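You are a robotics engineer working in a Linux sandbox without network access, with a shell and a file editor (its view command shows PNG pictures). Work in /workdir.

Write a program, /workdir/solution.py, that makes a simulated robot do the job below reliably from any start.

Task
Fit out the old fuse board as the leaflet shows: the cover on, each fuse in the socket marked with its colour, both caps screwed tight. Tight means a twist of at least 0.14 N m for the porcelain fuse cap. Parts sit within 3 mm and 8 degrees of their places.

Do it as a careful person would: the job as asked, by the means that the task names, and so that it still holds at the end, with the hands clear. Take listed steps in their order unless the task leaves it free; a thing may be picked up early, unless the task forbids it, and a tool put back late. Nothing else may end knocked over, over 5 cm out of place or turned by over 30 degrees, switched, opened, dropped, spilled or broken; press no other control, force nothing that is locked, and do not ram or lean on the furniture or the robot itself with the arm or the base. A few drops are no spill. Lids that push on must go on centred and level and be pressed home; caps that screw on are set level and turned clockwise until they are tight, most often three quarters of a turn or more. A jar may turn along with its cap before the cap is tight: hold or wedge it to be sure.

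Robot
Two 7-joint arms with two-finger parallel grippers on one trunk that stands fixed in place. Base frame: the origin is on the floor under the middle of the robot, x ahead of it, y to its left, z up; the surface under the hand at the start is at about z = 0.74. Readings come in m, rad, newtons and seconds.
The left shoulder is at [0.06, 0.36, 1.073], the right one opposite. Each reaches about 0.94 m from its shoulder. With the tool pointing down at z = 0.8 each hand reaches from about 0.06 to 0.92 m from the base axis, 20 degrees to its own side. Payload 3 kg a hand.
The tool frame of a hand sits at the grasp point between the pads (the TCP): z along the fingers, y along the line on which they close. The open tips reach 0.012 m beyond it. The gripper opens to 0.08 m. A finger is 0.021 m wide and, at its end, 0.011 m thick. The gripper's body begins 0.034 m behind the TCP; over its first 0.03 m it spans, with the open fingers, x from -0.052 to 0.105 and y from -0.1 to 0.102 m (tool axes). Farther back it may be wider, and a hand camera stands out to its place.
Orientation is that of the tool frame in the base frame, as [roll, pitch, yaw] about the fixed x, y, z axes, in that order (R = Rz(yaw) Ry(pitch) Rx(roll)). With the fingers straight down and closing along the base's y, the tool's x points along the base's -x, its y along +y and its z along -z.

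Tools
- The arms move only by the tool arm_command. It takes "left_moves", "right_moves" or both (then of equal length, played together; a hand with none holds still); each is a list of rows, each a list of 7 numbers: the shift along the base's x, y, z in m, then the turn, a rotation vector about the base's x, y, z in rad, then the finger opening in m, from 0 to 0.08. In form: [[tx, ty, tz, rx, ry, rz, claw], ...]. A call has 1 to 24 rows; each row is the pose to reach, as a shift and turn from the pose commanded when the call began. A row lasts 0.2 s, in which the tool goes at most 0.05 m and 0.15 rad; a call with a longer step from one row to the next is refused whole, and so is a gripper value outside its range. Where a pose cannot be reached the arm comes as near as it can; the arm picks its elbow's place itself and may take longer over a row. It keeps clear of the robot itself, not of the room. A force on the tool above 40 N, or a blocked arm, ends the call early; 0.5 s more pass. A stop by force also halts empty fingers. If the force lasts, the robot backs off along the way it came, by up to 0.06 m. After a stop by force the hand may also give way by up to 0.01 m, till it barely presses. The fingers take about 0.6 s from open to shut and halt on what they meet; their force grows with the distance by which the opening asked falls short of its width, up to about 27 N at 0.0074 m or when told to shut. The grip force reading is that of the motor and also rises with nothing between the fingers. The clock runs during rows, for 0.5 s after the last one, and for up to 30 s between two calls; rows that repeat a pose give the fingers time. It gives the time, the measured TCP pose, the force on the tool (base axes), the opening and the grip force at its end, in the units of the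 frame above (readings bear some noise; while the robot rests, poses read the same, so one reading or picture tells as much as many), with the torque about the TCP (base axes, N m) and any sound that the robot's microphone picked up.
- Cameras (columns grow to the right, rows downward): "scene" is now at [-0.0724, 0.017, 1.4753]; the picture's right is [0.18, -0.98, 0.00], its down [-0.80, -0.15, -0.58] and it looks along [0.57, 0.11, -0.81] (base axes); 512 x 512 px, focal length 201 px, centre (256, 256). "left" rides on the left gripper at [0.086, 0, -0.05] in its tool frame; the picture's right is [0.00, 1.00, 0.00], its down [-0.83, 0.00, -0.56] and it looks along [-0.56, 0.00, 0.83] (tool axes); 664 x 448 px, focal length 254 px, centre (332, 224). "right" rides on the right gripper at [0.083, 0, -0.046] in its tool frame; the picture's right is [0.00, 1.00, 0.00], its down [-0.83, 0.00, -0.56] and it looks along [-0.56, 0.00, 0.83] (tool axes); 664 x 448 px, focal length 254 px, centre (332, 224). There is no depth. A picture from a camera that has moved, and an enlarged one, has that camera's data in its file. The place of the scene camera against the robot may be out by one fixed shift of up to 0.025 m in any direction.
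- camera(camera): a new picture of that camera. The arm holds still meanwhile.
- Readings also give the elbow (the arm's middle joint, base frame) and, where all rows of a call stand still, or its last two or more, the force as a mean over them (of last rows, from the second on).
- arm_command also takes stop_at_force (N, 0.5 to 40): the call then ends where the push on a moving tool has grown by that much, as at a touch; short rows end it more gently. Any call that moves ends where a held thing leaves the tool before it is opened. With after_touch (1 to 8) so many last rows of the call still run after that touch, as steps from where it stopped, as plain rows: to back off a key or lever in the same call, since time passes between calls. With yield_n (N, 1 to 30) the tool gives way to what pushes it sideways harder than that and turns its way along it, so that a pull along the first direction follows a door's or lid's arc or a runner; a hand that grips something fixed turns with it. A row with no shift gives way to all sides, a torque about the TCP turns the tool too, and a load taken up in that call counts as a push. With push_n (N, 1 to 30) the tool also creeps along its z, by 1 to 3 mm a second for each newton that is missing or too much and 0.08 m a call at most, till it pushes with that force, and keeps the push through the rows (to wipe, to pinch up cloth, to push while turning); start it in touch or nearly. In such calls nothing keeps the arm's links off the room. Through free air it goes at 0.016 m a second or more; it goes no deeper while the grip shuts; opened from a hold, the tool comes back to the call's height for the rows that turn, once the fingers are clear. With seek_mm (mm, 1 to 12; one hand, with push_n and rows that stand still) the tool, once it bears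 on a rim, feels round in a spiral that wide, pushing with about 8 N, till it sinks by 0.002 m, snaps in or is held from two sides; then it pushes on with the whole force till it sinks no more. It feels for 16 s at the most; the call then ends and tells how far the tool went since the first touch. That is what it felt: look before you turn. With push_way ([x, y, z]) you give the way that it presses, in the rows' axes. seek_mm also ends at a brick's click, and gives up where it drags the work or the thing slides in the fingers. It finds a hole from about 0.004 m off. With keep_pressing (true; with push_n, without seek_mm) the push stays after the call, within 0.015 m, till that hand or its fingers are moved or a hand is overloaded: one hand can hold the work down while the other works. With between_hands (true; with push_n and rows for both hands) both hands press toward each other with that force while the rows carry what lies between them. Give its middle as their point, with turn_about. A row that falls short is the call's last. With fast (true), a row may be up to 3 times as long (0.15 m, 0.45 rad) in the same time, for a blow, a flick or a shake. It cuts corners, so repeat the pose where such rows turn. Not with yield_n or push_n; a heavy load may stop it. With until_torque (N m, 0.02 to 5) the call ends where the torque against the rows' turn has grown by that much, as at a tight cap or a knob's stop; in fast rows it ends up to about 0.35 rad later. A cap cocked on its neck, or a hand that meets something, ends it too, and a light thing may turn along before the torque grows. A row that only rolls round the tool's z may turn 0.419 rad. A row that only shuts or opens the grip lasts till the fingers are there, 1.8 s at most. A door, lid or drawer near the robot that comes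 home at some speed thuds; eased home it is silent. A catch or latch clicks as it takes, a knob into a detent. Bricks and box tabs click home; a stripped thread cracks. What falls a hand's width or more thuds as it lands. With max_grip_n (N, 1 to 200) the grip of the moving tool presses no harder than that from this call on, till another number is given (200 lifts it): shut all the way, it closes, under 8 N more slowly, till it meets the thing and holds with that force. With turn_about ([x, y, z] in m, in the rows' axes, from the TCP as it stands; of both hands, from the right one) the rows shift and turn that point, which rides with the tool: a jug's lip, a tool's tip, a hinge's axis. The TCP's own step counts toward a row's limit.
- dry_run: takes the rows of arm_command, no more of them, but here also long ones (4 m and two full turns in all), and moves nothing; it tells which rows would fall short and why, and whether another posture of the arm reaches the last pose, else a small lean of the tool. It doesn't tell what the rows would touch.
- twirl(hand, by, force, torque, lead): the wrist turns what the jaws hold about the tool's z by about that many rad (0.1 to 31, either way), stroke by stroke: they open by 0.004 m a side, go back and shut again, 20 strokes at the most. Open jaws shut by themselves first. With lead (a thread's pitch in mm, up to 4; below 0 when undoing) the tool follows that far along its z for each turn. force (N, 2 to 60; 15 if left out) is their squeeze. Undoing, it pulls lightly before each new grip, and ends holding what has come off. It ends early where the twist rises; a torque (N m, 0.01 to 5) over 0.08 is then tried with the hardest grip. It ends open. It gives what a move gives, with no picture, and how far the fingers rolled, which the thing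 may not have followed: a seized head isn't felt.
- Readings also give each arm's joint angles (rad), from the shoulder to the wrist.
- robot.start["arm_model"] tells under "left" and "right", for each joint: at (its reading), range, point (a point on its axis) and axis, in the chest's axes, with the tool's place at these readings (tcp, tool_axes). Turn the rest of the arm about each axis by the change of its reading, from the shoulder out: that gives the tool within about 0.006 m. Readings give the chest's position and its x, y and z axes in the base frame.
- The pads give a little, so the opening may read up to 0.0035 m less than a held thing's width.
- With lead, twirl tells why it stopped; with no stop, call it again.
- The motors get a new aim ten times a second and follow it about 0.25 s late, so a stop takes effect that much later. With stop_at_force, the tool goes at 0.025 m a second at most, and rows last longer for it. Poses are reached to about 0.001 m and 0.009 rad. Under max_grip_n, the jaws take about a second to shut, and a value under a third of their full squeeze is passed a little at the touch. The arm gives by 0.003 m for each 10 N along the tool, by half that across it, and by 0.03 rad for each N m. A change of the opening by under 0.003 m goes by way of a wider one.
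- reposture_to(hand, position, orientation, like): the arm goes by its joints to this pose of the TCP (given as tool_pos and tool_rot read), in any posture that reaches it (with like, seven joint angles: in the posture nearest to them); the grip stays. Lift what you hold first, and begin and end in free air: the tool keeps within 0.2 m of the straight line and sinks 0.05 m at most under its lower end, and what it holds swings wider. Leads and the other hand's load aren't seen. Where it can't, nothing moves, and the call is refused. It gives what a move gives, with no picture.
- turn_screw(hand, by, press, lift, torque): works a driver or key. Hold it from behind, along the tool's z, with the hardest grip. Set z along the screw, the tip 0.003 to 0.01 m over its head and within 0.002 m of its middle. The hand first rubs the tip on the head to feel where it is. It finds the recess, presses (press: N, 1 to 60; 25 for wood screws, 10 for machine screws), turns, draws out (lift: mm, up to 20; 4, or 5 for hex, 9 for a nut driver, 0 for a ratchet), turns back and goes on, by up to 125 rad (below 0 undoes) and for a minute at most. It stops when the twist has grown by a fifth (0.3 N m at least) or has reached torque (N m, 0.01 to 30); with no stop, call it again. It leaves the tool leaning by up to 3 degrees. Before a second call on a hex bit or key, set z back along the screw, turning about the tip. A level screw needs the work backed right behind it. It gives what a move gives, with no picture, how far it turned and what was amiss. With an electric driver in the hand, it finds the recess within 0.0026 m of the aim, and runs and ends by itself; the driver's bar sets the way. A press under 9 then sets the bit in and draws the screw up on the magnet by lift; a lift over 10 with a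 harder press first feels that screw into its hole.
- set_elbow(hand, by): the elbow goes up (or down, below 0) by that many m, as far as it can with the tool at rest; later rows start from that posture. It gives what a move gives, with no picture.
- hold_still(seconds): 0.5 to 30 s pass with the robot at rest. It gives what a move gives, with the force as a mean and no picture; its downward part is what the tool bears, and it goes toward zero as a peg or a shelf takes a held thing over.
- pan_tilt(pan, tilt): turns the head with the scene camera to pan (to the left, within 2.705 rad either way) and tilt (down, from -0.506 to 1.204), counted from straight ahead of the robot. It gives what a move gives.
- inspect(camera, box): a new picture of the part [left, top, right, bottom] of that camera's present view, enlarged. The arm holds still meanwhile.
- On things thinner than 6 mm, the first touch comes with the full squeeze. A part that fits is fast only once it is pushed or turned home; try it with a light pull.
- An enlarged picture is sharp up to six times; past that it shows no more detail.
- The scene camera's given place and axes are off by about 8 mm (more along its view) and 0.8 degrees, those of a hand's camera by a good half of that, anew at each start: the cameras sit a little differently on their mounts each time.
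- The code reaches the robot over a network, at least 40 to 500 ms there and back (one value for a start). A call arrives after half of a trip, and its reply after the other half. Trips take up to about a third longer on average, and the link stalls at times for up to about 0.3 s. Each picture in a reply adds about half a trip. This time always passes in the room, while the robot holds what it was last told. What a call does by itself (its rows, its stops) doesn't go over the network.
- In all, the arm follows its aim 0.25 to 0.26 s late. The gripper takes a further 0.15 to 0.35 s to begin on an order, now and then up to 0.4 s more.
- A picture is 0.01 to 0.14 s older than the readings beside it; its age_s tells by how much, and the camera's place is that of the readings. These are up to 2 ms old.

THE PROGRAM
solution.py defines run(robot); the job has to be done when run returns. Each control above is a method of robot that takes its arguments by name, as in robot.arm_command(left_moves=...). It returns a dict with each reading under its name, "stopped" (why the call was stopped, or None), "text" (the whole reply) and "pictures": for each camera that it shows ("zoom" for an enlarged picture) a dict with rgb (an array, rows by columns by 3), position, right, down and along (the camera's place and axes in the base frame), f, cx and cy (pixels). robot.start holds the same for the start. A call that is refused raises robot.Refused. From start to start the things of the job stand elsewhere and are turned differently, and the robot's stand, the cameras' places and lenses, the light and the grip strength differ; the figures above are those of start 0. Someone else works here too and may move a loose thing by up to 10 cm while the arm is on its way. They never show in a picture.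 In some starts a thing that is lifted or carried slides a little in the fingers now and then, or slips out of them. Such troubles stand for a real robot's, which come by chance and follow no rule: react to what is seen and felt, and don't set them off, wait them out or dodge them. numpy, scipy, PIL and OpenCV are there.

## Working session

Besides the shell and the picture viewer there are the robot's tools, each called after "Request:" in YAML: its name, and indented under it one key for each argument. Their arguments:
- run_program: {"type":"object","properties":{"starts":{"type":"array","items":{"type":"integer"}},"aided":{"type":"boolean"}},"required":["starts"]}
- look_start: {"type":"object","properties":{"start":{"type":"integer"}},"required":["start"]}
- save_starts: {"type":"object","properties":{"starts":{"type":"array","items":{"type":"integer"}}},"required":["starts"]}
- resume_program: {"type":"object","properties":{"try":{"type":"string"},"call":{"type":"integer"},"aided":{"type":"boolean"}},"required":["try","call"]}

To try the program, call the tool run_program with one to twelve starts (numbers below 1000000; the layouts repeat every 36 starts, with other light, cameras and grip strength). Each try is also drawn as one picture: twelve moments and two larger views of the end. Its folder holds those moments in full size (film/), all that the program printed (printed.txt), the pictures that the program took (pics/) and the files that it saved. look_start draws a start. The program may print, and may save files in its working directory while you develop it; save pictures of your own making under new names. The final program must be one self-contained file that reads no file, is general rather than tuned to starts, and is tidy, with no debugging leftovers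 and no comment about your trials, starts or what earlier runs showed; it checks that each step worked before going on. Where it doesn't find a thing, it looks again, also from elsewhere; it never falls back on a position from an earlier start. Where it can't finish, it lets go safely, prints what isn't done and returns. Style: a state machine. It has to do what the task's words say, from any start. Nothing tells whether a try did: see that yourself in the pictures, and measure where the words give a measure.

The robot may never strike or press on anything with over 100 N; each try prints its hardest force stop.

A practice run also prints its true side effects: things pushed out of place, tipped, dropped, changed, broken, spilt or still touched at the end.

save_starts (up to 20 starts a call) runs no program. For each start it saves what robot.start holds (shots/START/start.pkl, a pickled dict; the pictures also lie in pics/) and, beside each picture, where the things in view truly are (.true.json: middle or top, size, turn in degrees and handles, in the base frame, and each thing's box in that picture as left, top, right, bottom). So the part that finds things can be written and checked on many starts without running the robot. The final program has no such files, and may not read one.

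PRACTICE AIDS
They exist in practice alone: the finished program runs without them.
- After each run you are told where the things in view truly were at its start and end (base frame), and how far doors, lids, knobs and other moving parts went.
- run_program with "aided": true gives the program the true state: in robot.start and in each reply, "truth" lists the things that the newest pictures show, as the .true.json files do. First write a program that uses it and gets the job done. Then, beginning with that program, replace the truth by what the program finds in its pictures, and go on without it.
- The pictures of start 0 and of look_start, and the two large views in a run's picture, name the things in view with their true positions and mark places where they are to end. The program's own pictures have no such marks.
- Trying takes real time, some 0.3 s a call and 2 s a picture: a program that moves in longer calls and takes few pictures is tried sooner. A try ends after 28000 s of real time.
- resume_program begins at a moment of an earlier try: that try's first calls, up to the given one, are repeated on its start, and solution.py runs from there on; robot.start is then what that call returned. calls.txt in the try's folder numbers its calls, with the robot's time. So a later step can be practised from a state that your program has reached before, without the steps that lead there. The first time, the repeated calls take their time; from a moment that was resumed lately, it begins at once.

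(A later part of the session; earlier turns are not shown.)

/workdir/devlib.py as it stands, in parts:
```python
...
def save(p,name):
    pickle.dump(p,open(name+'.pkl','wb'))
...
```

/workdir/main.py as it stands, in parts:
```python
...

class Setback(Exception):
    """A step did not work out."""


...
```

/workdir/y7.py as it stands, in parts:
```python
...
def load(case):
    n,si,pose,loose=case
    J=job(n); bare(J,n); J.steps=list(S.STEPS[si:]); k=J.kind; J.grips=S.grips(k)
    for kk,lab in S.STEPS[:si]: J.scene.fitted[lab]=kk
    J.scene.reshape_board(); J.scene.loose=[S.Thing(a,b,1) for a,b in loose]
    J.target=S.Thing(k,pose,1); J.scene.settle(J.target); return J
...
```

Request:
run_program:
  starts: [180,182,184,186,188,190,192,194,196,198]
  aided: true

```text
start 180: the program ran to its end; ended at 819 s after 418 calls; force stops 0; side effects: none; picture: runs/054_start180/film.png
truly, at the start (base frame, m): slate fuse board middle [0.603, -0.035, 0.771], turned 59.0 degrees; two-hole fuse cover middle [0.843, -0.325, 0.758], turned 37.0 degrees; red bottle fuse middle [0.588, 0.13, 0.765], turned 88.0 degrees; green bottle fuse middle [0.695, -0.154, 0.765], turned 7.0 degrees; porcelain fuse cap middle [0.659, 0.245, 0.756], turned -138.0 degrees; porcelain fuse cap middle [0.741, -0.119, 0.756], turned -88.0 degrees; blue bottle fuse middle [0.449, 0.088, 0.771], turned 135.0 degrees; wooden fuse stand middle [0.449, 0.088, 0.753], turned -45.0 degrees
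truly, at the end (base frame, m): slate fuse board middle [0.601, -0.034, 0.771], turned 59.0 degrees; two-hole fuse cover middle [0.586, -0.025, 0.779], turned -121.0 degrees; red bottle fuse middle [0.602, 0.001, 0.794], turned 87.0 degrees; green bottle fuse middle [0.572, -0.053, 0.794], turned 20.0 degrees; porcelain fuse cap middle [0.603, 0.001, 0.809], turned 91.0 degrees; porcelain fuse cap middle [0.571, -0.053, 0.809], turned 130.0 degrees; blue bottle fuse middle [0.449, 0.088, 0.771], turned 135.0 degrees; wooden fuse stand middle [0.449, 0.088, 0.753], turned -45.0 degrees; fuse board leaflet middle [0.926, 0.12, 0.873], turned -48.0 degrees
Setback in carry: the arm did not get to its pose
Setback in carry: the arm did not get to its pose
Setback in carry: the cap is not in the fingers
The board is fitted out.

start 182: the program ran to its end; ended at 769 s after 402 calls; force stops 0; side effects: none; picture: runs/054_start182/film.png
truly, at the start (base frame, m): slate fuse board middle [0.345, -0.446, 0.771], turned -64.0 degrees; two-hole fuse cover middle [0.356, -0.682, 0.758], turned -167.0 degrees; red bottle fuse middle [0.41, -0.197, 0.765], turned -140.0 degrees; green bottle fuse middle [0.483, -0.447, 0.765], turned -163.0 degrees; porcelain fuse cap middle [0.447, -0.273, 0.756], turned -28.0 degrees; porcelain fuse cap middle [0.524, -0.599, 0.756], turned 49.0 degrees; blue bottle fuse middle [0.33, -0.205, 0.771], turned 90.0 degrees; wooden fuse stand middle [0.33, -0.205, 0.753], turned -90.0 degrees; fuse board leaflet middle [0.721, -0.413, 0.873], turned -96.0 degrees
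truly, at the end (base frame, m): slate fuse board middle [0.344, -0.445, 0.771], turned -64.0 degrees; two-hole fuse cover middle [0.359, -0.439, 0.779], turned -64.0 degrees; red bottle fuse middle [0.373, -0.467, 0.794], turned 123.0 degrees; green bottle fuse middle [0.345, -0.41, 0.794], turned -170.0 degrees; porcelain fuse cap middle [0.372, -0.466, 0.808], turned -143.0 degrees; porcelain fuse cap middle [0.345, -0.41, 0.809], turned 155.0 degrees; blue bottle fuse middle [0.33, -0.205, 0.771], turned 90.0 degrees; wooden fuse stand middle [0.33, -0.205, 0.753], turned -90.0 degrees; fuse board leaflet middle [0.721, -0.413, 0.873], turned -96.0 degrees
Setback in approach: the cover is not where it was seen
Setback in carry: the cap is not in the fingers
Setback in tighten: the arm fell short of its pose
Setback in grasp: the cap does not come free
Setback in carry: the cap is not in the fingers
The board is fitted out.

start 184: the program ran to its end; ended at 618 s after 334 calls; force stops 0; side effects: none; picture: runs/054_start184/film.png
truly, at the start (base frame, m): slate fuse board middle [0.682, -0.05, 0.771], turned 16.0 degrees; two-hole fuse cover middle [0.813, -0.208, 0.758], turned 130.0 degrees; red bottle fuse middle [0.675, 0.182, 0.765], turned 114.0 degrees; green bottle fuse middle [0.514, 0.179, 0.765], turned 147.0 degrees; porcelain fuse cap middle [0.595, 0.189, 0.756], turned -83.0 degrees; porcelain fuse cap middle [0.876, -0.088, 0.756], turned -179.0 degrees; blue bottle fuse middle [0.52, 0.088, 0.771], turned 135.0 degrees; wooden fuse stand middle [0.52, 0.088, 0.753], turned -45.0 degrees
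truly, at the end (base frame, m): slate fuse board middle [0.681, -0.051, 0.771], turned 16.0 degrees; two-hole fuse cover middle [0.676, -0.036, 0.779], turned 16.0 degrees; red bottle fuse middle [0.707, -0.026, 0.794], turned -5.0 degrees; green bottle fuse middle [0.647, -0.044, 0.794], turned 143.0 degrees; porcelain fuse cap middle [0.647, -0.044, 0.809], turned 86.0 degrees; porcelain fuse cap middle [0.707, -0.027, 0.809], turned 111.0 degrees; blue bottle fuse middle [0.52, 0.088, 0.771], turned 135.0 degrees; wooden fuse stand middle [0.52, 0.088, 0.753], turned -45.0 degrees; fuse board leaflet middle [0.939, 0.206, 0.873], turned -60.0 degrees
Setback in approach: the cap is not where it was seen
Setback in carry: the arm did not get to its pose
Setback in carry: the cap is not in the fingers
The board is fitted out.

start 186: the program ran to its end; ended at 1211 s after 613 calls; force stops 0; side effects: none; picture: runs/054_start186/film.png
truly, at the start (base frame, m): slate fuse board middle [0.711, -0.112, 0.771], turned -66.0 degrees; two-hole fuse cover middle [0.811, -0.316, 0.758], turned 45.0 degrees; red bottle fuse middle [0.707, 0.136, 0.765], turned -48.0 degrees; green bottle fuse middle [0.531, 0.138, 0.765], turned 123.0 degrees; porcelain fuse cap middle [0.492, -0.039, 0.756], turned 158.0 degrees; porcelain fuse cap middle [0.822, 0.01, 0.756], turned -180.0 degrees; blue bottle fuse middle [0.52, 0.018, 0.771], turned 135.0 degrees; wooden fuse stand middle [0.52, 0.018, 0.753], turned -45.0 degrees
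truly, at the end (base frame, m): slate fuse board middle [0.711, -0.112, 0.771], turned -66.0 degrees; two-hole fuse cover middle [0.726, -0.106, 0.779], turned 115.0 degrees; red bottle fuse middle [0.739, -0.133, 0.794], turned -37.0 degrees; green bottle fuse middle [0.713, -0.077, 0.794], turned 75.0 degrees; porcelain fuse cap middle [0.713, -0.077, 0.808], turned -42.0 degrees; porcelain fuse cap middle [0.887, 0.003, 0.757], turned -175.0 degrees
Setback in carry: the arm did not get to its pose
Setback in drag: there is no way to take the cap where it is
Setback in drag: there is no way to take the cap where it is
Setback in drag: there is no way to take the cap where it is
Setback in search: the cap is nowhere to be seen
Not done: cap (red socket)

start 188: the program ran to its end; ended at 986 s after 483 calls; force stops 0; side effects: none; picture: runs/054_start188/film.png
truly, at the start (base frame, m): slate fuse board middle [0.455, -0.17, 0.771], turned 89.0 degrees; two-hole fuse cover middle [0.454, -0.458, 0.758], turned -81.0 degrees; red bottle fuse middle [0.445, 0.016, 0.765], turned 36.0 degrees; green bottle fuse middle [0.334, -0.07, 0.765], turned -95.0 degrees; porcelain fuse cap middle [0.522, 0.129, 0.756], turned -4.0 degrees; porcelain fuse cap middle [0.509, -0.326, 0.756], turned 155.0 degrees; fuse board leaflet middle [0.764, -0.222, 0.873], turned -88.0 degrees; blue bottle fuse middle [0.38, 0.045, 0.771], turned 90.0 degrees; wooden fuse stand middle [0.38, 0.045, 0.753], turned -90.0 degrees
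truly, at the end (base frame, m): slate fuse board middle [0.454, -0.169, 0.771], turned 89.0 degrees; two-hole fuse cover middle [0.438, -0.168, 0.779], turned -91.0 degrees; red bottle fuse middle [0.438, -0.138, 0.794], turned 2.0 degrees; green bottle fuse middle [0.437, -0.199, 0.794], turned -125.0 degrees; porcelain fuse cap middle [0.438, -0.137, 0.809], turned -85.0 degrees; porcelain fuse cap middle [0.437, -0.199, 0.809], turned -160.0 degrees; blue bottle fuse middle [0.38, 0.045, 0.771], turned 90.0 degrees; wooden fuse stand middle [0.38, 0.045, 0.753], turned -90.0 degrees; fuse board leaflet middle [0.764, -0.222, 0.873], turned -88.0 degrees; porcelain switch insert middle [0.39, -0.73, 0.764], turned -65.0 degrees
Setback in carry: the arm did not get to its pose
Setback in carry: the board is not seen where it was
Setback in insert: the cap did not go in
Setback in carry: the arm did not get to its pose
Setback in check: the arm did not get to its pose
The board is fitted out.

start 190: the program ran to its end; ended at 583 s after 307 calls; force stops 0; side effects: none; picture: runs/054_start190/film.png
truly, at the start (base frame, m): slate fuse board middle [0.443, -0.633, 0.771], turned -94.0 degrees; two-hole fuse cover middle [0.298, -0.548, 0.758], turned -117.0 degrees; red bottle fuse middle [0.246, -0.344, 0.765], turned -145.0 degrees; green bottle fuse middle [0.336, -0.394, 0.765], turned 75.0 degrees; porcelain fuse cap middle [0.42, -0.27, 0.756], turned 71.0 degrees; porcelain fuse cap middle [0.439, -0.482, 0.756], turned 85.0 degrees; blue bottle fuse middle [0.33, -0.205, 0.771], turned 90.0 degrees; wooden fuse stand middle [0.33, -0.205, 0.753], turned -90.0 degrees; fuse board leaflet middle [0.725, -0.437, 0.873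], turned -103.0 degrees
truly, at the end (base frame, m): slate fuse board middle [0.443, -0.632, 0.771], turned -94.0 degrees; two-hole fuse cover middle [0.458, -0.633, 0.779], turned -93.0 degrees; red bottle fuse middle [0.457, -0.664, 0.794], turned 45.0 degrees; porcelain fuse cap middle [0.457, -0.664, 0.809], turned -65.0 degrees; porcelain fuse cap middle [0.461, -0.602, 0.809], turned -130.0 degrees; fuse board leaflet middle [0.725, -0.437, 0.873], turned -103.0 degrees
Setback in carry: the cap is not in the fingers
Setback in carry: the arm did not get to its pose
The board is fitted out.

start 192: the program ran to its end; ended at 943 s after 433 calls; force stops 0; side effects: none; picture: runs/054_start192/film.png
truly, at the start (base frame, m): slate fuse board middle [0.515, -0.079, 0.771], turned -176.0 degrees; two-hole fuse cover middle [0.504, -0.332, 0.758], turned 100.0 degrees; red bottle fuse middle [0.402, 0.195, 0.765], turned 9.0 degrees; green bottle fuse middle [0.456, 0.029, 0.765], turned -143.0 degrees; porcelain fuse cap middle [0.664, -0.153, 0.756], turned -111.0 degrees; porcelain fuse cap middle [0.49, -0.222, 0.756], turned -129.0 degrees; blue bottle fuse middle [0.48, 0.145, 0.771], turned 90.0 degrees; wooden fuse stand middle [0.48, 0.145, 0.753], turned -90.0 degrees; fuse board leaflet middle [0.826, -0.065, 0.873], turned -95.0 degrees
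truly, at the end (base frame, m): slate fuse board middle [0.516, -0.079, 0.771], turned -176.0 degrees; two-hole fuse cover middle [0.518, -0.095, 0.779], turned 4.0 degrees; red bottle fuse middle [0.486, -0.097, 0.794], turned -134.0 degrees; green bottle fuse middle [0.548, -0.093, 0.794], turned -137.0 degrees; porcelain fuse cap middle [0.486, -0.098, 0.809], turned 10.0 degrees; porcelain fuse cap middle [0.548, -0.093, 0.809], turned -60.0 degrees; blue bottle fuse middle [0.48, 0.145, 0.771], turned 90.0 degrees; wooden fuse stand middle [0.48, 0.145, 0.753], turned -90.0 degrees; fuse board leaflet middle [0.826, -0.065, 0.873], turned -95.0 degrees
Setback in carry: the cap is not in the fingers
Setback in carry: the board is not seen where it was
Setback in carry: the arm did not get to its pose
Setback in carry: the board is not seen where it was
The board is fitted out.

start 194: the program ran to its end; ended at 858 s after 371 calls; force stops 0; side effects: none; picture: runs/054_start194/film.png
truly, at the start (base frame, m): slate fuse board middle [0.365, -0.109, 0.771], turned -83.0 degrees; two-hole fuse cover middle [0.374, -0.42, 0.758], turned -162.0 degrees; red bottle fuse middle [0.473, 0.128, 0.765], turned 111.0 degrees; green bottle fuse middle [0.449, 0.23, 0.765], turned 81.0 degrees; porcelain fuse cap middle [0.517, -0.007, 0.756], turned 94.0 degrees; porcelain fuse cap middle [0.591, -0.077, 0.756], turned -136.0 degrees; fuse board leaflet middle [0.747, -0.165, 0.873], turned -89.0 degrees; blue bottle fuse middle [0.38, 0.145, 0.771], turned 90.0 degrees; wooden fuse stand middle [0.38, 0.145, 0.753], turned -90.0 degrees
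truly, at the end (base frame, m): slate fuse board middle [0.367, -0.109, 0.771], turned -83.0 degrees; two-hole fuse cover middle [0.383, -0.107, 0.779], turned -83.0 degrees; red bottle fuse middle [0.386, -0.138, 0.794], turned 60.0 degrees; green bottle fuse middle [0.379, -0.077, 0.794], turned -47.0 degrees; porcelain fuse cap middle [0.378, -0.077, 0.809], turned 139.0 degrees; porcelain fuse cap middle [0.386, -0.138, 0.809], turned 9.0 degrees; blue bottle fuse middle [0.38, 0.145, 0.771], turned 90.0 degrees; wooden fuse stand middle [0.38, 0.145, 0.753], turned -90.0 degrees; fuse board leaflet middle [0.747, -0.165, 0.873], turned -89.0 degrees
Setback in carry: the cover is not in the fingers
Setback in carry: the arm did not get to its pose
Setback in carry: the arm did not get to its pose
Setback in carry: the arm did not get to its pose
The board is fitted out.

start 196: the program ran to its end; ended at 829 s after 356 calls; force stops 0; side effects: none; picture: runs/054_start196/film.png
truly, at the start (base frame, m): slate fuse board middle [0.435, -0.483, 0.771], turned -81.0 degrees; two-hole fuse cover middle [0.293, -0.613, 0.758], turned -102.0 degrees; red bottle fuse middle [0.349, -0.054, 0.765], turned -116.0 degrees; green bottle fuse middle [0.427, -0.333, 0.765], turned -117.0 degrees; porcelain fuse cap middle [0.407, -0.28, 0.756], turned -179.0 degrees; porcelain fuse cap middle [0.445, -0.659, 0.756], turned 121.0 degrees; blue bottle fuse middle [0.33, -0.205, 0.771], turned 90.0 degrees; wooden fuse stand middle [0.33, -0.205, 0.753], turned -90.0 degrees; fuse board leaflet middle [0.678, -0.527, 0.873], turned -93.0 degrees
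truly, at the end (base frame, m): slate fuse board middle [0.435, -0.483, 0.771], turned -82.0 degrees; two-hole fuse cover middle [0.451, -0.481, 0.779], turned -81.0 degrees; red bottle fuse middle [0.456, -0.511, 0.794], turned -141.0 degrees; green bottle fuse middle [0.447, -0.45, 0.794], turned -33.0 degrees; porcelain fuse cap middle [0.506, -0.404, 0.762], turned 64.0 degrees; porcelain fuse cap middle [0.447, -0.45, 0.809], turned 12.0 degrees; fuse board leaflet middle [0.678, -0.527, 0.873], turned -93.0 degrees
Setback in carry: the cap is not in the fingers
Setback in carry: the arm did not get to its pose
Setback in drag: there is no way to take the cap where it is
Setback in drag: there is no way to take the cap where it is
Not done: cap (red socket)

start 198: the program ran to its end; ended at 726 s after 348 calls; force stops 1, the hardest at 40 N; side effects: none; picture: runs/054_start198/film.png
truly, at the start (base frame, m): slate fuse board middle [0.689, -0.07, 0.771], turned -44.0 degrees; two-hole fuse cover middle [0.929, -0.18, 0.758], turned 100.0 degrees; red bottle fuse middle [0.518, -0.06, 0.765], turned -13.0 degrees; green bottle fuse middle [0.823, -0.016, 0.765], turned 178.0 degrees; porcelain fuse cap middle [0.55, 0.113, 0.756], turned 174.0 degrees; porcelain fuse cap middle [0.591, 0.056, 0.756], turned -47.0 degrees; blue bottle fuse middle [0.484, 0.053, 0.771], turned 135.0 degrees; wooden fuse stand middle [0.484, 0.053, 0.753], turned -45.0 degrees; fuse board leaflet middle [0.818, 0.239, 0.873], turned -40.0 degrees
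truly, at the end (base frame, m): slate fuse board middle [0.687, -0.069, 0.771], turned -44.0 degrees; two-hole fuse cover middle [0.698, -0.058, 0.779], turned -44.0 degrees; red bottle fuse middle [0.72, -0.079, 0.794], turned 32.0 degrees; green bottle fuse middle [0.675, -0.036, 0.794], turned 46.0 degrees; porcelain fuse cap middle [0.72, -0.079, 0.809], turned 115.0 degrees; porcelain fuse cap middle [0.676, -0.036, 0.809], turned -119.0 degrees; blue bottle fuse middle [0.484, 0.053, 0.771], turned 135.0 degrees; fuse board leaflet middle [0.818, 0.239, 0.873], turned -40.0 degrees; wooden fuse stand middle [0.484, 0.053, 0.753], turned -45.0 degrees
Setback in carry: the cap is not in the fingers
Setback in carry: the cap is not in the fingers
The board is fitted out.
```

```bash
cd /workdir; for r in 180 182 184 186 188 190 192 194 196 198; do echo == $r; grep "IDENTIFY\|INJECT drop\|PUT_DOWN\|DRAG\|!!" runs/054_start$r/log.txt | awk '/IDENTIFY/{if($0~/support -/)next; sub(/.*middle/,"  id"); sub(/z-axis.*tilt/,"tilt")} {printf "%s;", $0}' | tr -s ' ' | sed "s/Setback(//g; s/\[('cap', //g" | cut -c1-900; echo; done; grep -B8 -A6 "above 40\|40 N\|blocked" runs/054_start198/log.txt | grep -v "fit\[\|  v[0-9]" | cut -c1-260
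```

```text
== 180
 !! 'the arm did not get to its pose'); id [ 0.791 -0.243 0.757] tilt 180;113.9 PUT_DOWN [('cover', None)]; id [ 0.789 -0.247 0.801] tilt 90; INJECT drop in carry 4 of 5; !! 'the arm did not get to its pose'); id [ 0.633 -0.043 0.777] tilt 180;420.6 PUT_DOWN 'green')]; id [ 0.673 -0.246 0.756] tilt 88; INJECT drop in grasp 0 of 2; !! 'the cap is not in the fingers'); id [0.659 0.245 0.756] tilt 1;

== 182
 !! 'the cover is not where it was seen'); id [ 0.355 -0.626 0.758] tilt 1; INJECT drop in grasp 1 of 2; !! 'the cap is not in the fingers'); id [ 0.535 -0.598 0.756] tilt 2; !! 'the arm fell short of its pose'); id [ 0.345 -0.41 0.811] tilt 9; !! 'the cap does not come free'); id [ 0.346 -0.411 0.81 ] tilt 8; INJECT drop in grasp 0 of 2; !! 'the cap is not in the fingers'); id [ 0.447 -0.273 0.756] tilt 1;

== 184
 !! 'the cap is not where it was seen'); id [0.601 0.257 0.755] tilt 0; INJECT drop in carry 4 of 8; !! 'the arm did not get to its pose'); id [0.651 0.051 0.756] tilt 2; INJECT drop in grasp 0 of 2; !! 'the cap is not in the fingers'); id [ 0.871 -0.089 0.756] tilt 1;

== 186
 INJECT drop in carry 11 of 20; !! 'the arm did not get to its pose'); id [ 0.492 -0.038 0.755] tilt 3; id [ 0.747 -0.131 0.786] tilt 32; id [ 0.739 -0.133 0.809] tilt 0; id [ 0.748 -0.133 0.786] tilt 38; id [ 0.739 -0.133 0.809] tilt 0; id [ 0.724 -0.024 0.737] tilt 47; id [ 0.755 -0.111 0.756] tilt 34; id [0.886 0.003 0.756] tilt 88;561.1 DRAG 'red')]; !! 'there is no way to take the cap where it is'); id [ 0.739 -0.133 0.809] tilt 0; id [ 0.739 -0.133 0.809] tilt 0; id [0.886 0.004 0.756] tilt 87;623.1 DRAG 'red')]; !! 'there is no way to take the cap where it is'); id [ 0.739 -0.133 0.809] tilt 0; id [ 0.739 -0.133 0.809] tilt 0; id [0.887 0.003 0.756] tilt 88;690.5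 DRAG 'red')]; !! 'there is no way to take the cap where it is'); id [ 0.739 -0.133 0.809] tilt 0; id [ 0.739 -0.133 0.809] tilt 0; id [ 0.739 -0.133 0.809] tilt 0; id [ 0.741 -0.128 0.789] tilt 32; id [ 0.746 -0.132 0.786

== 188
 INJECT drop in carry 3 of 5; !! 'the arm did not get to its pose'); id [ 0.427 -0.373 0.757] tilt 90; !! 'the board is not seen where it was'); !! 'the cap did not go in');358.8 PUT_DOWN 'green')]; id [ 0.361 -0.413 0.757] tilt 89; id [ 0.44 -0.149 0.805] tilt 9; id [ 0.446 -0.145 0.788] tilt 121; id [0.522 0.13 0.756] tilt 2; INJECT drop in carry 4 of 8; !! 'the arm did not get to its pose'); id [ 0.48 -0.009 0.756] tilt 178;729.6 PUT_DOWN 'red')]; id [0.528 0.068 0.757] tilt 88; !! 'the arm did not get to its pose'); id [ 0.439 -0.137 0.817] tilt 1;

== 190
 INJECT drop in grasp 0 of 2; !! 'the cap is not in the fingers'); id [ 0.439 -0.48 0.756] tilt 1; INJECT drop in carry 1 of 11; !! 'the arm did not get to its pose'); id [ 0.47 -0.361 0.756] tilt 1;

== 192
 INJECT drop in grasp 1 of 2; !! 'the cap is not in the fingers'); id [ 0.518 -0.167 0.757] tilt 179;319.7 PUT_DOWN 'green')]; id [ 0.436 -0.358 0.758] tilt 90;401.2 PUT_DOWN 'green')]; id [ 0.394 -0.301 0.757] tilt 89; !! 'the board is not seen where it was'); INJECT drop in carry 1 of 8; !! 'the arm did not get to its pose'); id [ 0.705 -0.155 0.757] tilt 179;748.2 PUT_DOWN 'red')]; id [ 0.608 -0.416 0.757] tilt 89; !! 'the board is not seen where it was');

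== 194
 !! 'the cover is not in the fingers'); id [ 0.367 -0.41 0.757] tilt 1; !! 'the arm did not get to its pose'); id [ 0.431 -0.259 0.767] tilt 25; INJECT drop in carry 2 of 11; !! 'the arm did not get to its pose'); id [ 0.472 -0.027 0.756] tilt 2; INJECT drop in carry 4 of 12; !! 'the arm did not get to its pose'); id [ 0.496 -0.098 0.756] tilt 2;

== 196
 INJECT drop in grasp 0 of 2; !! 'the cap is not in the fingers'); id [ 0.445 -0.66 0.756] tilt 2; INJECT drop in carry 6 of 8; !! 'the arm did not get to its pose'); id [ 0.527 -0.384 0.756] tilt 90;441.6 DRAG 'red')]; id [ 0.513 -0.421 0.756] tilt 179;503.1 DRAG 'red')]; id [ 0.517 -0.423 0.756] tilt 179;585.5 DRAG 'red')]; id [ 0.515 -0.423 0.756] tilt 179;669.0 DRAG 'red')]; id [ 0.506 -0.404 0.761] tilt 124;750.0 DRAG 'red')]; !! 'there is no way to take the cap where it is'); id [ 0.455 -0.512 0.809] tilt 0; id [ 0.506 -0.404 0.761] tilt 124;810.5 DRAG 'red')]; !! 'there is no way to take the cap where it is');

== 198
40.9 DRAG [('cover', None)]; id [ 0.899 -0.163 0.757] tilt 1;133.3 PUT_DOWN [('cover', None)]; id [ 0.819 -0.208 0.758] tilt 0; INJECT drop in grasp 1 of 2; !! 'the cap is not in the fingers'); id [0.59 0.057 0.756] tilt 1; INJECT drop in grasp 0 of 2; !! 'the cap is not in the fingers'); id [0.556 0.106 0.756] tilt 2;

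      539.9 arm_command 3 rows {'stop_at_force': 4} pos [0.5499, 0.1118, 0.7578] gap 0.0483 F [0.5, 1.0, 0.9] Tz -0.01 W-0.6  
      541.7 arm_command 1 rows  pos [0.5498, 0.1119, 0.758] gap 0.0331 F [0.6, -0.6, 0.9] Tz 0.01 W-0.6  
      542.8 arm_command 1 rows {'stop_at_force': 8} pos [0.5496, 0.1108, 0.7674] gap 0.0331 F [-0.1, -0.1, -0.7] Tz 0.02 W-0.6  
   INJECT drop in grasp 0 of 2
      544.8 arm_command 5 rows  pos [0.5486, 0.1114, 0.7833] gap 0.0421 F [0.3, 0.3, 0.0] Tz 0.02 W-0.7  
      546.1 arm_command 1 rows  pos [0.5482, 0.1115, 0.7849] gap 0.0000 F [-0.4, 0.5, 0.4] Tz 0.01 W-0.7 stopped in row 1 (right hand): the force on the tool passed its limit at 40 N (the reading 
546.1 CARRY [('cap', 'red')]
  !! Setback('the cap is not in the fingers')
546.1 RECOVER [('cap', 'red')]
      547.4 arm_command 1 rows  pos [0.5481, 0.1116, 0.7849] gap 0.0402 F [-0.2, 0.3, 0.5] Tz 0.01 W-0.7  
      548.9 arm_command 4 rows  pos [0.5477, 0.1113, 0.8451] gap 0.0402 F [-0.6, -1.5, 0.7] Tz 0.00 W-0.7  
   loose: [('stand', [0.485, 0.054], 0.96), ('cap', [0.996, -0.455], 0.46), ('cap', [1.029, -0.493], 0.42)]
```

```bash
cd /workdir && python3 - <<'E'
import pickle,glob
from PIL import Image
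im=Image.new('RGB',(664*3,448*2))
for row,r in enumerate((196,186)):
    import re
    ids=[int(m) for m in re.findall(r'IDENTIFY v(\d+) .*support \d',open(f'runs/054_start{r}/log.txt').read())]
    for k in range(3):
        d=pickle.load(open(f'runs/054_start{r}/v{ids[-1]+k:03d}.pkl','rb')); im.paste(Image.fromarray(d['rgb']).resize((664,448)),(664*k,448*row))
im.resize((1494,672)).save('stuck.png')
E
```

```text
(no output)
```

View /workdir/stuck.png

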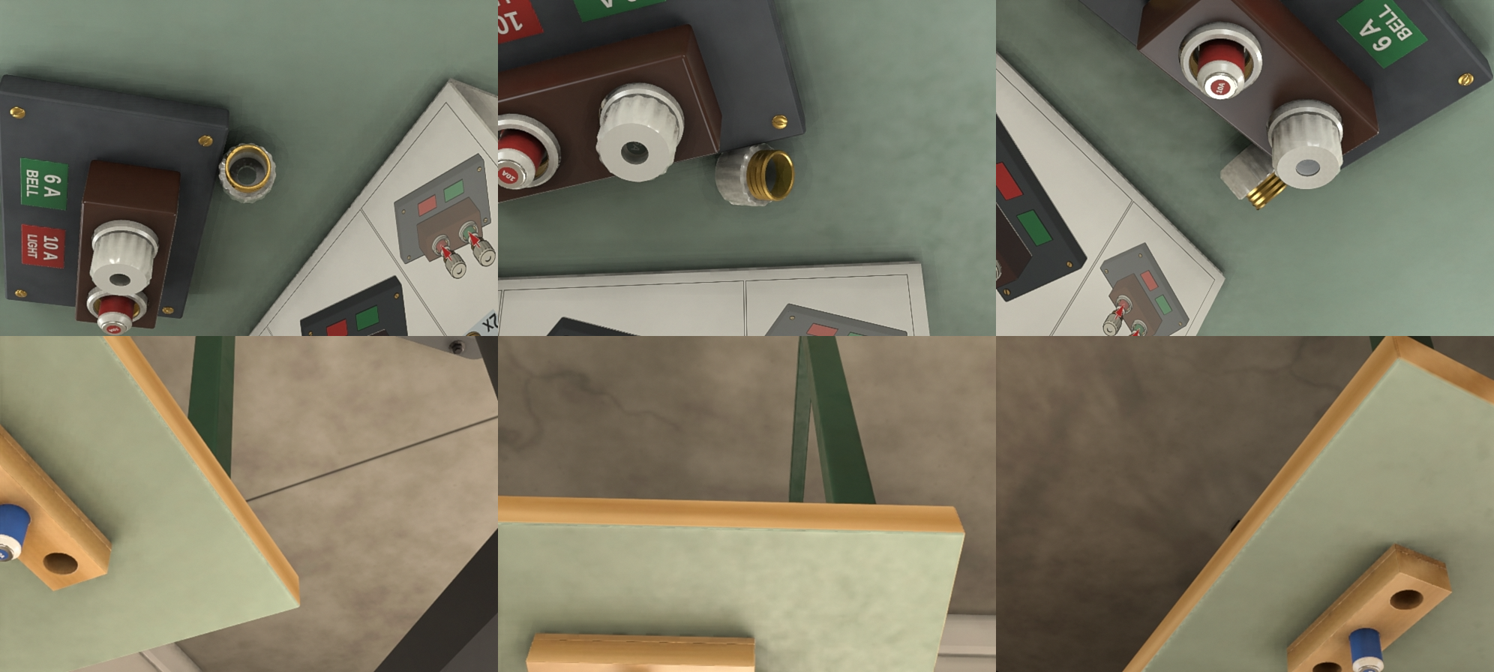

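```bash
cd /workdir && cat build.sh && ./build.sh clean && md5sum solution.py final_e34.py && diff final_e34.py solution.py; awk 'length>120' solution.py | wc -l; wc -l solution.py; python3 -c "import ast;ast.parse(open('solution.py').read());print('ok')"; grep -n -i -E "truth|open\(|pickle|imwrite|\.save\(|debug|inject" solution.py
```

```text
#!/bin/bash
cd /workdir; cat src/[a-z]_*.py > main.py; if [ "$1" = clean ]; then cp main.py solution.py; else cat main.py dbg.py > solution.py; fi
b63da470d82d0036112ac69ebcd1eef5  solution.py
c980dfeab4df01d93792d08e13b2af1c  final_e34.py
1208a1209
>         part.pose = pick @ inverse(plan.grip.hold)  # its turn about its own axis now counts from the hand
1213,1214c1214
<         arm, plan = self.arm, self.plan
<         hold = inverse(self.target.pose) @ plan.pick
---
>         arm, plan, hold = self.arm, self.plan, self.plan.grip.hold
0
1651 solution.py
ok
```

Request:
run_program:
  starts: [276,277,278,279,280,281,282,283,284,285,286,287]
  aided: false

```text
start 276: the program ran to its end; ended at 508 s after 242 calls; force stops 0; side effects: none; picture: runs/055_start276/film.png
truly, at the start (base frame, m): slate fuse board middle [0.696, -0.016, 0.771], turned -159.0 degrees; two-hole fuse cover middle [0.593, -0.169, 0.758], turned -44.0 degrees; red bottle fuse middle [0.466, -0.006, 0.765], turned -169.0 degrees; green bottle fuse middle [0.57, 0.137, 0.765], turned 101.0 degrees; porcelain fuse cap middle [0.509, 0.165, 0.756], turned 102.0 degrees; porcelain fuse cap middle [0.782, -0.219, 0.756], turned 108.0 degrees; blue bottle fuse middle [0.449, 0.088, 0.771], turned 135.0 degrees; wooden fuse stand middle [0.449, 0.088, 0.753], turned -45.0 degrees
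truly, at the end (base frame, m): slate fuse board middle [0.696, -0.015, 0.771], turned -159.0 degrees; two-hole fuse cover middle [0.701, -0.03, 0.779], turned -159.0 degrees; red bottle fuse middle [0.673, -0.041, 0.794], turned -180.0 degrees; green bottle fuse middle [0.731, -0.019, 0.794], turned 34.0 degrees; porcelain fuse cap middle [0.673, -0.041, 0.809], turned -121.0 degrees; porcelain fuse cap middle [0.731, -0.019, 0.809], turned -43.0 degrees; fuse board leaflet middle [0.896, 0.16, 0.873], turned -49.0 degrees; blue bottle fuse middle [0.449, 0.088, 0.771], turned 135.0 degrees; wooden fuse stand middle [0.449, 0.088, 0.753], turned -45.0 degrees
The board is fitted out.

start 277: the program ran to its end; ended at 582 s after 303 calls; force stops 0; side effects: none; picture: runs/055_start277/film.png
truly, at the start (base frame, m): slate fuse board middle [0.554, -0.157, 0.771], turned -96.0 degrees; two-hole fuse cover middle [0.707, -0.133, 0.758], turned -92.0 degrees; red bottle fuse middle [0.465, 0.133, 0.765], turned -179.0 degrees; green bottle fuse middle [0.447, -0.233, 0.765], turned 163.0 degrees; porcelain fuse cap middle [0.685, 0.043, 0.756], turned -56.0 degrees; porcelain fuse cap middle [0.721, -0.274, 0.756], turned -91.0 degrees; blue bottle fuse middle [0.53, 0.095, 0.771], turned 90.0 degrees; wooden fuse stand middle [0.53, 0.095, 0.753], turned -90.0 degrees; fuse board leaflet middle [0.903, -0.118, 0.873], turned -77.0 degrees
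truly, at the end (base frame, m): slate fuse board middle [0.554, -0.156, 0.771], turned -96.0 degrees; two-hole fuse cover middle [0.57, -0.157, 0.779], turned -96.0 degrees; red bottle fuse middle [0.567, -0.188, 0.794], turned 143.0 degrees; green bottle fuse middle [0.573, -0.126, 0.794], turned -128.0 degrees; porcelain fuse cap middle [0.573, -0.126, 0.809], turned 169.0 degrees; porcelain fuse cap middle [0.567, -0.188, 0.809], turned 103.0 degrees; blue bottle fuse middle [0.53, 0.095, 0.771], turned 90.0 degrees; fuse board leaflet middle [0.903, -0.118, 0.873], turned -77.0 degrees; wooden fuse stand middle [0.53, 0.095, 0.753], turned -90.0 degrees
Setback in approach: the cover is not where it was seen
The board is fitted out.

start 278: the program ran to its end; ended at 460 s after 246 calls; force stops 0; side effects: none; picture: runs/055_start278/film.png
truly, at the start (base frame, m): slate fuse board middle [0.58, -0.064, 0.771], turned -41.0 degrees; two-hole fuse cover middle [0.71, -0.312, 0.758], turned -65.0 degrees; red bottle fuse middle [0.453, 0.157, 0.765], turned -97.0 degrees; green bottle fuse middle [0.35, 0.027, 0.765], turned -26.0 degrees; porcelain fuse cap middle [0.593, 0.087, 0.756], turned -134.0 degrees; porcelain fuse cap middle [0.653, -0.215, 0.756], turned 46.0 degrees; fuse board leaflet middle [0.847, 0.158, 0.873], turned -28.0 degrees; blue bottle fuse middle [0.414, 0.053, 0.771], turned 135.0 degrees
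truly, at the end (base frame, m): slate fuse board middle [0.579, -0.065, 0.771], turned -41.0 degrees; two-hole fuse cover middle [0.59, -0.053, 0.779], turned -41.0 degrees; red bottle fuse middle [0.612, -0.073, 0.794], turned -92.0 degrees; green bottle fuse middle [0.566, -0.033, 0.794], turned 22.0 degrees; porcelain fuse cap middle [0.566, -0.032, 0.809], turned 100.0 degrees; porcelain fuse cap middle [0.613, -0.073, 0.809], turned -93.0 degrees; blue bottle fuse middle [0.414, 0.053, 0.771], turned 135.0 degrees; wooden fuse stand middle [0.414, 0.053, 0.753], turned -45.0 degrees; fuse board leaflet middle [0.847, 0.158, 0.873], turned -28.0 degrees
The board is fitted out.

start 279: the program ran to its end; ended at 463 s after 250 calls; force stops 0; side effects: none; picture: runs/055_start279/film.png
truly, at the start (base frame, m): slate fuse board middle [0.64, -0.06, 0.771], turned -67.0 degrees; two-hole fuse cover middle [0.855, -0.15, 0.758], turned -109.0 degrees; red bottle fuse middle [0.55, -0.172, 0.765], turned -132.0 degrees; green bottle fuse middle [0.609, 0.142, 0.765], turned -124.0 degrees; porcelain fuse cap middle [0.469, 0.139, 0.756], turned -106.0 degrees; porcelain fuse cap middle [0.697, 0.075, 0.756], turned 135.0 degrees; blue bottle fuse middle [0.414, 0.053, 0.771], turned 135.0 degrees; fuse board leaflet middle [0.845, 0.174, 0.873], turned -35.0 degrees; wooden fuse stand middle [0.414, 0.053, 0.753], turned -45.0 degrees
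truly, at the end (base frame, m): slate fuse board middle [0.64, -0.059, 0.771], turned -67.0 degrees; two-hole fuse cover middle [0.655, -0.054, 0.779], turned -67.0 degrees; red bottle fuse middle [0.667, -0.081, 0.794], turned -125.0 degrees; green bottle fuse middle [0.643, -0.025, 0.794], turned -116.0 degrees; porcelain fuse cap middle [0.667, -0.082, 0.808], turned 60.0 degrees; porcelain fuse cap middle [0.643, -0.025, 0.809], turned -4.0 degrees; fuse board leaflet middle [0.845, 0.174, 0.873], turned -35.0 degrees; blue bottle fuse middle [0.414, 0.053, 0.771], turned 135.0 degrees; wooden fuse stand middle [0.414, 0.053, 0.753], turned -45.0 degrees
The board is fitted out.

start 280: the program ran to its end; ended at 534 s after 258 calls; force stops 0; side effects: none; picture: runs/055_start280/film.png
truly, at the start (base frame, m): slate fuse board middle [0.741, -0.115, 0.771], turned 41.0 degrees; two-hole fuse cover middle [0.879, -0.307, 0.758], turned 57.0 degrees; red bottle fuse middle [0.399, 0.04, 0.765], turned -3.0 degrees; green bottle fuse middle [0.583, -0.144, 0.765], turned -37.0 degrees; porcelain fuse cap middle [0.593, 0.083, 0.756], turned 85.0 degrees; porcelain fuse cap middle [0.778, -0.293, 0.756], turned -40.0 degrees; blue bottle fuse middle [0.52, -0.053, 0.771], turned 135.0 degrees; wooden fuse stand middle [0.52, -0.053, 0.753], turned -45.0 degrees
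truly, at the end (base frame, m): slate fuse board middle [0.741, -0.113, 0.771], turned 41.0 degrees; two-hole fuse cover middle [0.729, -0.101, 0.779], turned 41.0 degrees; red bottle fuse middle [0.753, -0.081, 0.794], turned -16.0 degrees; green bottle fuse middle [0.707, -0.122, 0.794], turned -121.0 degrees; porcelain fuse cap middle [0.753, -0.081, 0.809], turned -110.0 degrees; porcelain fuse cap middle [0.707, -0.122, 0.809], turned 158.0 degrees; fuse board leaflet middle [0.943, 0.078, 0.873], turned -28.0 degrees; blue bottle fuse middle [0.52, -0.053, 0.771], turned 135.0 degrees; wooden fuse stand middle [0.52, -0.053, 0.753], turned -45.0 degrees
Setback in approach: the cover is not where it was seen
The board is fitted out.

start 281: the program ran to its end; ended at 482 s after 250 calls; force stops 0; side effects: none; picture: runs/055_start281/film.png
truly, at the start (base frame, m): slate fuse board middle [0.683, -0.125, 0.771], turned -47.0 degrees; two-hole fuse cover middle [0.847, -0.261, 0.758], turned 51.0 degrees; red bottle fuse middle [0.5, -0.126, 0.765], turned 153.0 degrees; green bottle fuse middle [0.788, -0.024, 0.765], turned 17.0 degrees; porcelain fuse cap middle [0.59, -0.19, 0.756], turned 172.0 degrees; porcelain fuse cap middle [0.63, -0.239, 0.756], turned 3.0 degrees; blue bottle fuse middle [0.484, -0.018, 0.771], turned 135.0 degrees; wooden fuse stand middle [0.484, -0.018, 0.753], turned -45.0 degrees
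truly, at the end (base frame, m): slate fuse board middle [0.684, -0.125, 0.771], turned -48.0 degrees; two-hole fuse cover middle [0.696, -0.115, 0.779], turned 132.0 degrees; red bottle fuse middle [0.717, -0.137, 0.794], turned 177.0 degrees; green bottle fuse middle [0.675, -0.092, 0.794], turned -123.0 degrees; porcelain fuse cap middle [0.717, -0.138, 0.809], turned 49.0 degrees; porcelain fuse cap middle [0.675, -0.092, 0.809], turned 171.0 degrees; fuse board leaflet middle [0.936, 0.022, 0.873], turned -46.0 degrees; blue bottle fuse middle [0.484, -0.018, 0.771], turned 135.0 degrees; wooden fuse stand middle [0.484, -0.018, 0.753], turned -45.0 degrees
The board is fitted out.

start 282: the program ran to its end; ended at 457 s after 249 calls; force stops 0; side effects: none; picture: runs/055_start282/film.png
truly, at the start (base frame, m): slate fuse board middle [0.609, -0.072, 0.771], turned -48.0 degrees; two-hole fuse cover middle [0.839, -0.207, 0.758], turned 25.0 degrees; red bottle fuse middle [0.487, -0.102, 0.765], turned -90.0 degrees; green bottle fuse middle [0.52, -0.153, 0.765], turned -119.0 degrees; porcelain fuse cap middle [0.689, 0.057, 0.756], turned -102.0 degrees; porcelain fuse cap middle [0.751, -0.268, 0.756], turned 20.0 degrees; fuse board leaflet middle [0.839, 0.183, 0.873], turned -34.0 degrees; blue bottle fuse middle [0.414, 0.053, 0.771], turned 135.0 degrees; wooden fuse stand middle [0.414, 0.053, 0.753], turned -45.0 degrees
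truly, at the end (base frame, m): slate fuse board middle [0.608, -0.072, 0.771], turned -48.0 degrees; two-hole fuse cover middle [0.619, -0.062, 0.779], turned 133.0 degrees; red bottle fuse middle [0.64, -0.084, 0.794], turned -59.0 degrees; green bottle fuse middle [0.599, -0.039, 0.794], turned -122.0 degrees; porcelain fuse cap middle [0.641, -0.084, 0.809], turned -23.0 degrees; porcelain fuse cap middle [0.599, -0.038, 0.809], turned -145.0 degrees; blue bottle fuse middle [0.414, 0.053, 0.771], turned 135.0 degrees; fuse board leaflet middle [0.839, 0.183, 0.873], turned -34.0 degrees; wooden fuse stand middle [0.414, 0.053, 0.753], turned -45.0 degrees
The board is fitted out.

start 283: the program ran to its end; ended at 499 s after 255 calls; force stops 0; side effects: none; picture: runs/055_start283/film.png
truly, at the start (base frame, m): slate fuse board middle [0.779, -0.13, 0.771], turned -145.0 degrees; two-hole fuse cover middle [0.539, -0.033, 0.758], turned 172.0 degrees; red bottle fuse middle [0.593, 0.175, 0.765], turned 115.0 degrees; green bottle fuse middle [0.365, 0.277, 0.765], turned -51.0 degrees; porcelain fuse cap middle [0.387, 0.054, 0.756], turned -165.0 degrees; porcelain fuse cap middle [0.568, 0.078, 0.756], turned -25.0 degrees; fuse board leaflet middle [0.817, 0.263, 0.873], turned -49.0 degrees; blue bottle fuse middle [0.414, 0.124, 0.771], turned 135.0 degrees; wooden fuse stand middle [0.414, 0.124, 0.753], turned -45.0 degrees
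truly, at the end (base frame, m): slate fuse board middle [0.78, -0.13, 0.771], turned -145.0 degrees; two-hole fuse cover middle [0.789, -0.143, 0.779], turned -145.0 degrees; red bottle fuse middle [0.764, -0.161, 0.794], turned 100.0 degrees; green bottle fuse middle [0.815, -0.125, 0.794], turned -13.0 degrees; porcelain fuse cap middle [0.815, -0.126, 0.808], turned 35.0 degrees; porcelain fuse cap middle [0.764, -0.161, 0.809], turned 110.0 degrees; porcelain switch insert middle [0.969, -0.417, 0.764], turned -20.0 degrees
The board is fitted out.

start 284: the program ran to its end; ended at 498 s after 247 calls; force stops 0; side effects: none; picture: runs/055_start284/film.png
truly, at the start (base frame, m): slate fuse board middle [0.625, -0.099, 0.771], turned -81.0 degrees; two-hole fuse cover middle [0.778, -0.323, 0.758], turned -104.0 degrees; red bottle fuse middle [0.455, 0.12, 0.765], turned 131.0 degrees; green bottle fuse middle [0.779, -0.053, 0.765], turned -21.0 degrees; porcelain fuse cap middle [0.519, 0.066, 0.756], turned -103.0 degrees; porcelain fuse cap middle [0.842, -0.146, 0.756], turned 143.0 degrees; fuse board leaflet middle [0.772, 0.179, 0.873], turned -43.0 degrees; blue bottle fuse middle [0.449, 0.018, 0.771], turned 135.0 degrees; wooden fuse stand middle [0.449, 0.018, 0.753], turned -45.0 degrees
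truly, at the end (base frame, m): slate fuse board middle [0.626, -0.099, 0.771], turned -82.0 degrees; two-hole fuse cover middle [0.642, -0.098, 0.779], turned -82.0 degrees; red bottle fuse middle [0.647, -0.128, 0.794], turned 151.0 degrees; green bottle fuse middle [0.637, -0.066, 0.794], turned 2.0 degrees; porcelain fuse cap middle [0.637, -0.066, 0.809], turned 80.0 degrees; porcelain fuse cap middle [0.646, -0.128, 0.809], turned 2.0 degrees; blue bottle fuse middle [0.449, 0.018, 0.771], turned 135.0 degrees; wooden fuse stand middle [0.449, 0.018, 0.753], turned -45.0 degrees; fuse board leaflet middle [0.772, 0.179, 0.873], turned -43.0 degrees
The board is fitted out.

start 285: the program ran to its end; ended at 487 s after 240 calls; force stops 0; side effects: none; picture: runs/055_start285/film.png
truly, at the start (base frame, m): slate fuse board middle [0.735, -0.128, 0.771], turned 148.0 degrees; two-hole fuse cover middle [0.847, -0.302, 0.758], turned -158.0 degrees; red bottle fuse middle [0.659, 0.066, 0.765], turned -10.0 degrees; green bottle fuse middle [0.411, 0.119, 0.765], turned -69.0 degrees; porcelain fuse cap middle [0.622, 0.125, 0.756], turned 29.0 degrees; porcelain fuse cap middle [0.791, 0.018, 0.756], turned 100.0 degrees; blue bottle fuse middle [0.52, 0.018, 0.771], turned 135.0 degrees; wooden fuse stand middle [0.52, 0.018, 0.753], turned -45.0 degrees
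truly, at the end (base frame, m): slate fuse board middle [0.734, -0.128, 0.771], turned 147.0 degrees; two-hole fuse cover middle [0.725, -0.141, 0.779], turned 147.0 degrees; red bottle fuse middle [0.699, -0.124, 0.794], turned -104.0 degrees; green bottle fuse middle [0.751, -0.158, 0.794], turned -117.0 degrees; porcelain fuse cap middle [0.699, -0.124, 0.809], turned 107.0 degrees; porcelain fuse cap middle [0.751, -0.158, 0.809], turned -65.0 degrees; blue bottle fuse middle [0.52, 0.018, 0.771], turned 135.0 degrees; wooden fuse stand middle [0.52, 0.018, 0.753], turned -45.0 degrees; fuse board leaflet middle [1.0, 0.012, 0.873], turned -46.0 degrees
The board is fitted out.

start 286: the program ran to its end; ended at 414 s after 239 calls; force stops 0; side effects: none; picture: runs/055_start286/film.png
truly, at the start (base frame, m): slate fuse board middle [0.672, -0.093, 0.771], turned 40.0 degrees; two-hole fuse cover middle [0.817, -0.286, 0.758], turned 55.0 degrees; red bottle fuse middle [0.363, 0.081, 0.765], turned 7.0 degrees; green bottle fuse middle [0.556, 0.003, 0.765], turned -68.0 degrees; porcelain fuse cap middle [0.593, -0.225, 0.756], turned 24.0 degrees; porcelain fuse cap middle [0.91, -0.151, 0.756], turned 16.0 degrees; blue bottle fuse middle [0.449, 0.018, 0.771], turned 135.0 degrees; wooden fuse stand middle [0.449, 0.018, 0.753], turned -45.0 degrees; fuse board leaflet middle [0.879, 0.147, 0.873], turned -48.0 degrees
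truly, at the end (base frame, m): slate fuse board middle [0.671, -0.093, 0.771], turned 40.0 degrees; two-hole fuse cover middle [0.661, -0.081, 0.779], turned 40.0 degrees; red bottle fuse middle [0.685, -0.061, 0.794], turned -56.0 degrees; green bottle fuse middle [0.637, -0.101, 0.794], turned -175.0 degrees; porcelain fuse cap middle [0.637, -0.101, 0.809], turned -142.0 degrees; porcelain fuse cap middle [0.685, -0.061, 0.809], turned 92.0 degrees; fuse board leaflet middle [0.879, 0.147, 0.873], turned -48.0 degrees; blue bottle fuse middle [0.449, 0.018, 0.771], turned 135.0 degrees; wooden fuse stand middle [0.449, 0.018, 0.753], turned -45.0 degrees
The board is fitted out.

start 287: the program ran to its end; ended at 574 s after 264 calls; force stops 0; side effects: none; picture: runs/055_start287/film.png
truly, at the start (base frame, m): slate fuse board middle [0.64, -0.064, 0.771], turned 140.0 degrees; two-hole fuse cover middle [0.742, -0.213, 0.758], turned -152.0 degrees; red bottle fuse middle [0.558, -0.164, 0.765], turned 157.0 degrees; green bottle fuse middle [0.813, -0.071, 0.765], turned -40.0 degrees; porcelain fuse cap middle [0.389, 0.167, 0.756], turned 149.0 degrees; porcelain fuse cap middle [0.629, -0.251, 0.756], turned -34.0 degrees; blue bottle fuse middle [0.414, 0.053, 0.771], turned 135.0 degrees; wooden fuse stand middle [0.414, 0.053, 0.753], turned -45.0 degrees; fuse board leaflet middle [0.829, 0.145, 0.873], turned -52.0 degrees
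truly, at the end (base frame, m): slate fuse board middle [0.638, -0.068, 0.771], turned 138.0 degrees; two-hole fuse cover middle [0.627, -0.079, 0.779], turned -42.0 degrees; red bottle fuse middle [0.604, -0.059, 0.794], turned 85.0 degrees; green bottle fuse middle [0.65, -0.1, 0.794], turned -21.0 degrees; porcelain fuse cap middle [0.604, -0.059, 0.809], turned -113.0 degrees; porcelain fuse cap middle [0.65, -0.101, 0.808], turned 166.0 degrees; blue bottle fuse middle [0.414, 0.053, 0.771], turned 135.0 degrees; wooden fuse stand middle [0.414, 0.053, 0.753], turned -45.0 degrees; fuse board leaflet middle [0.829, 0.145, 0.873], turned -52.0 degrees
Setback in approach: the cap is not where it was seen
The board is fitted out.
```

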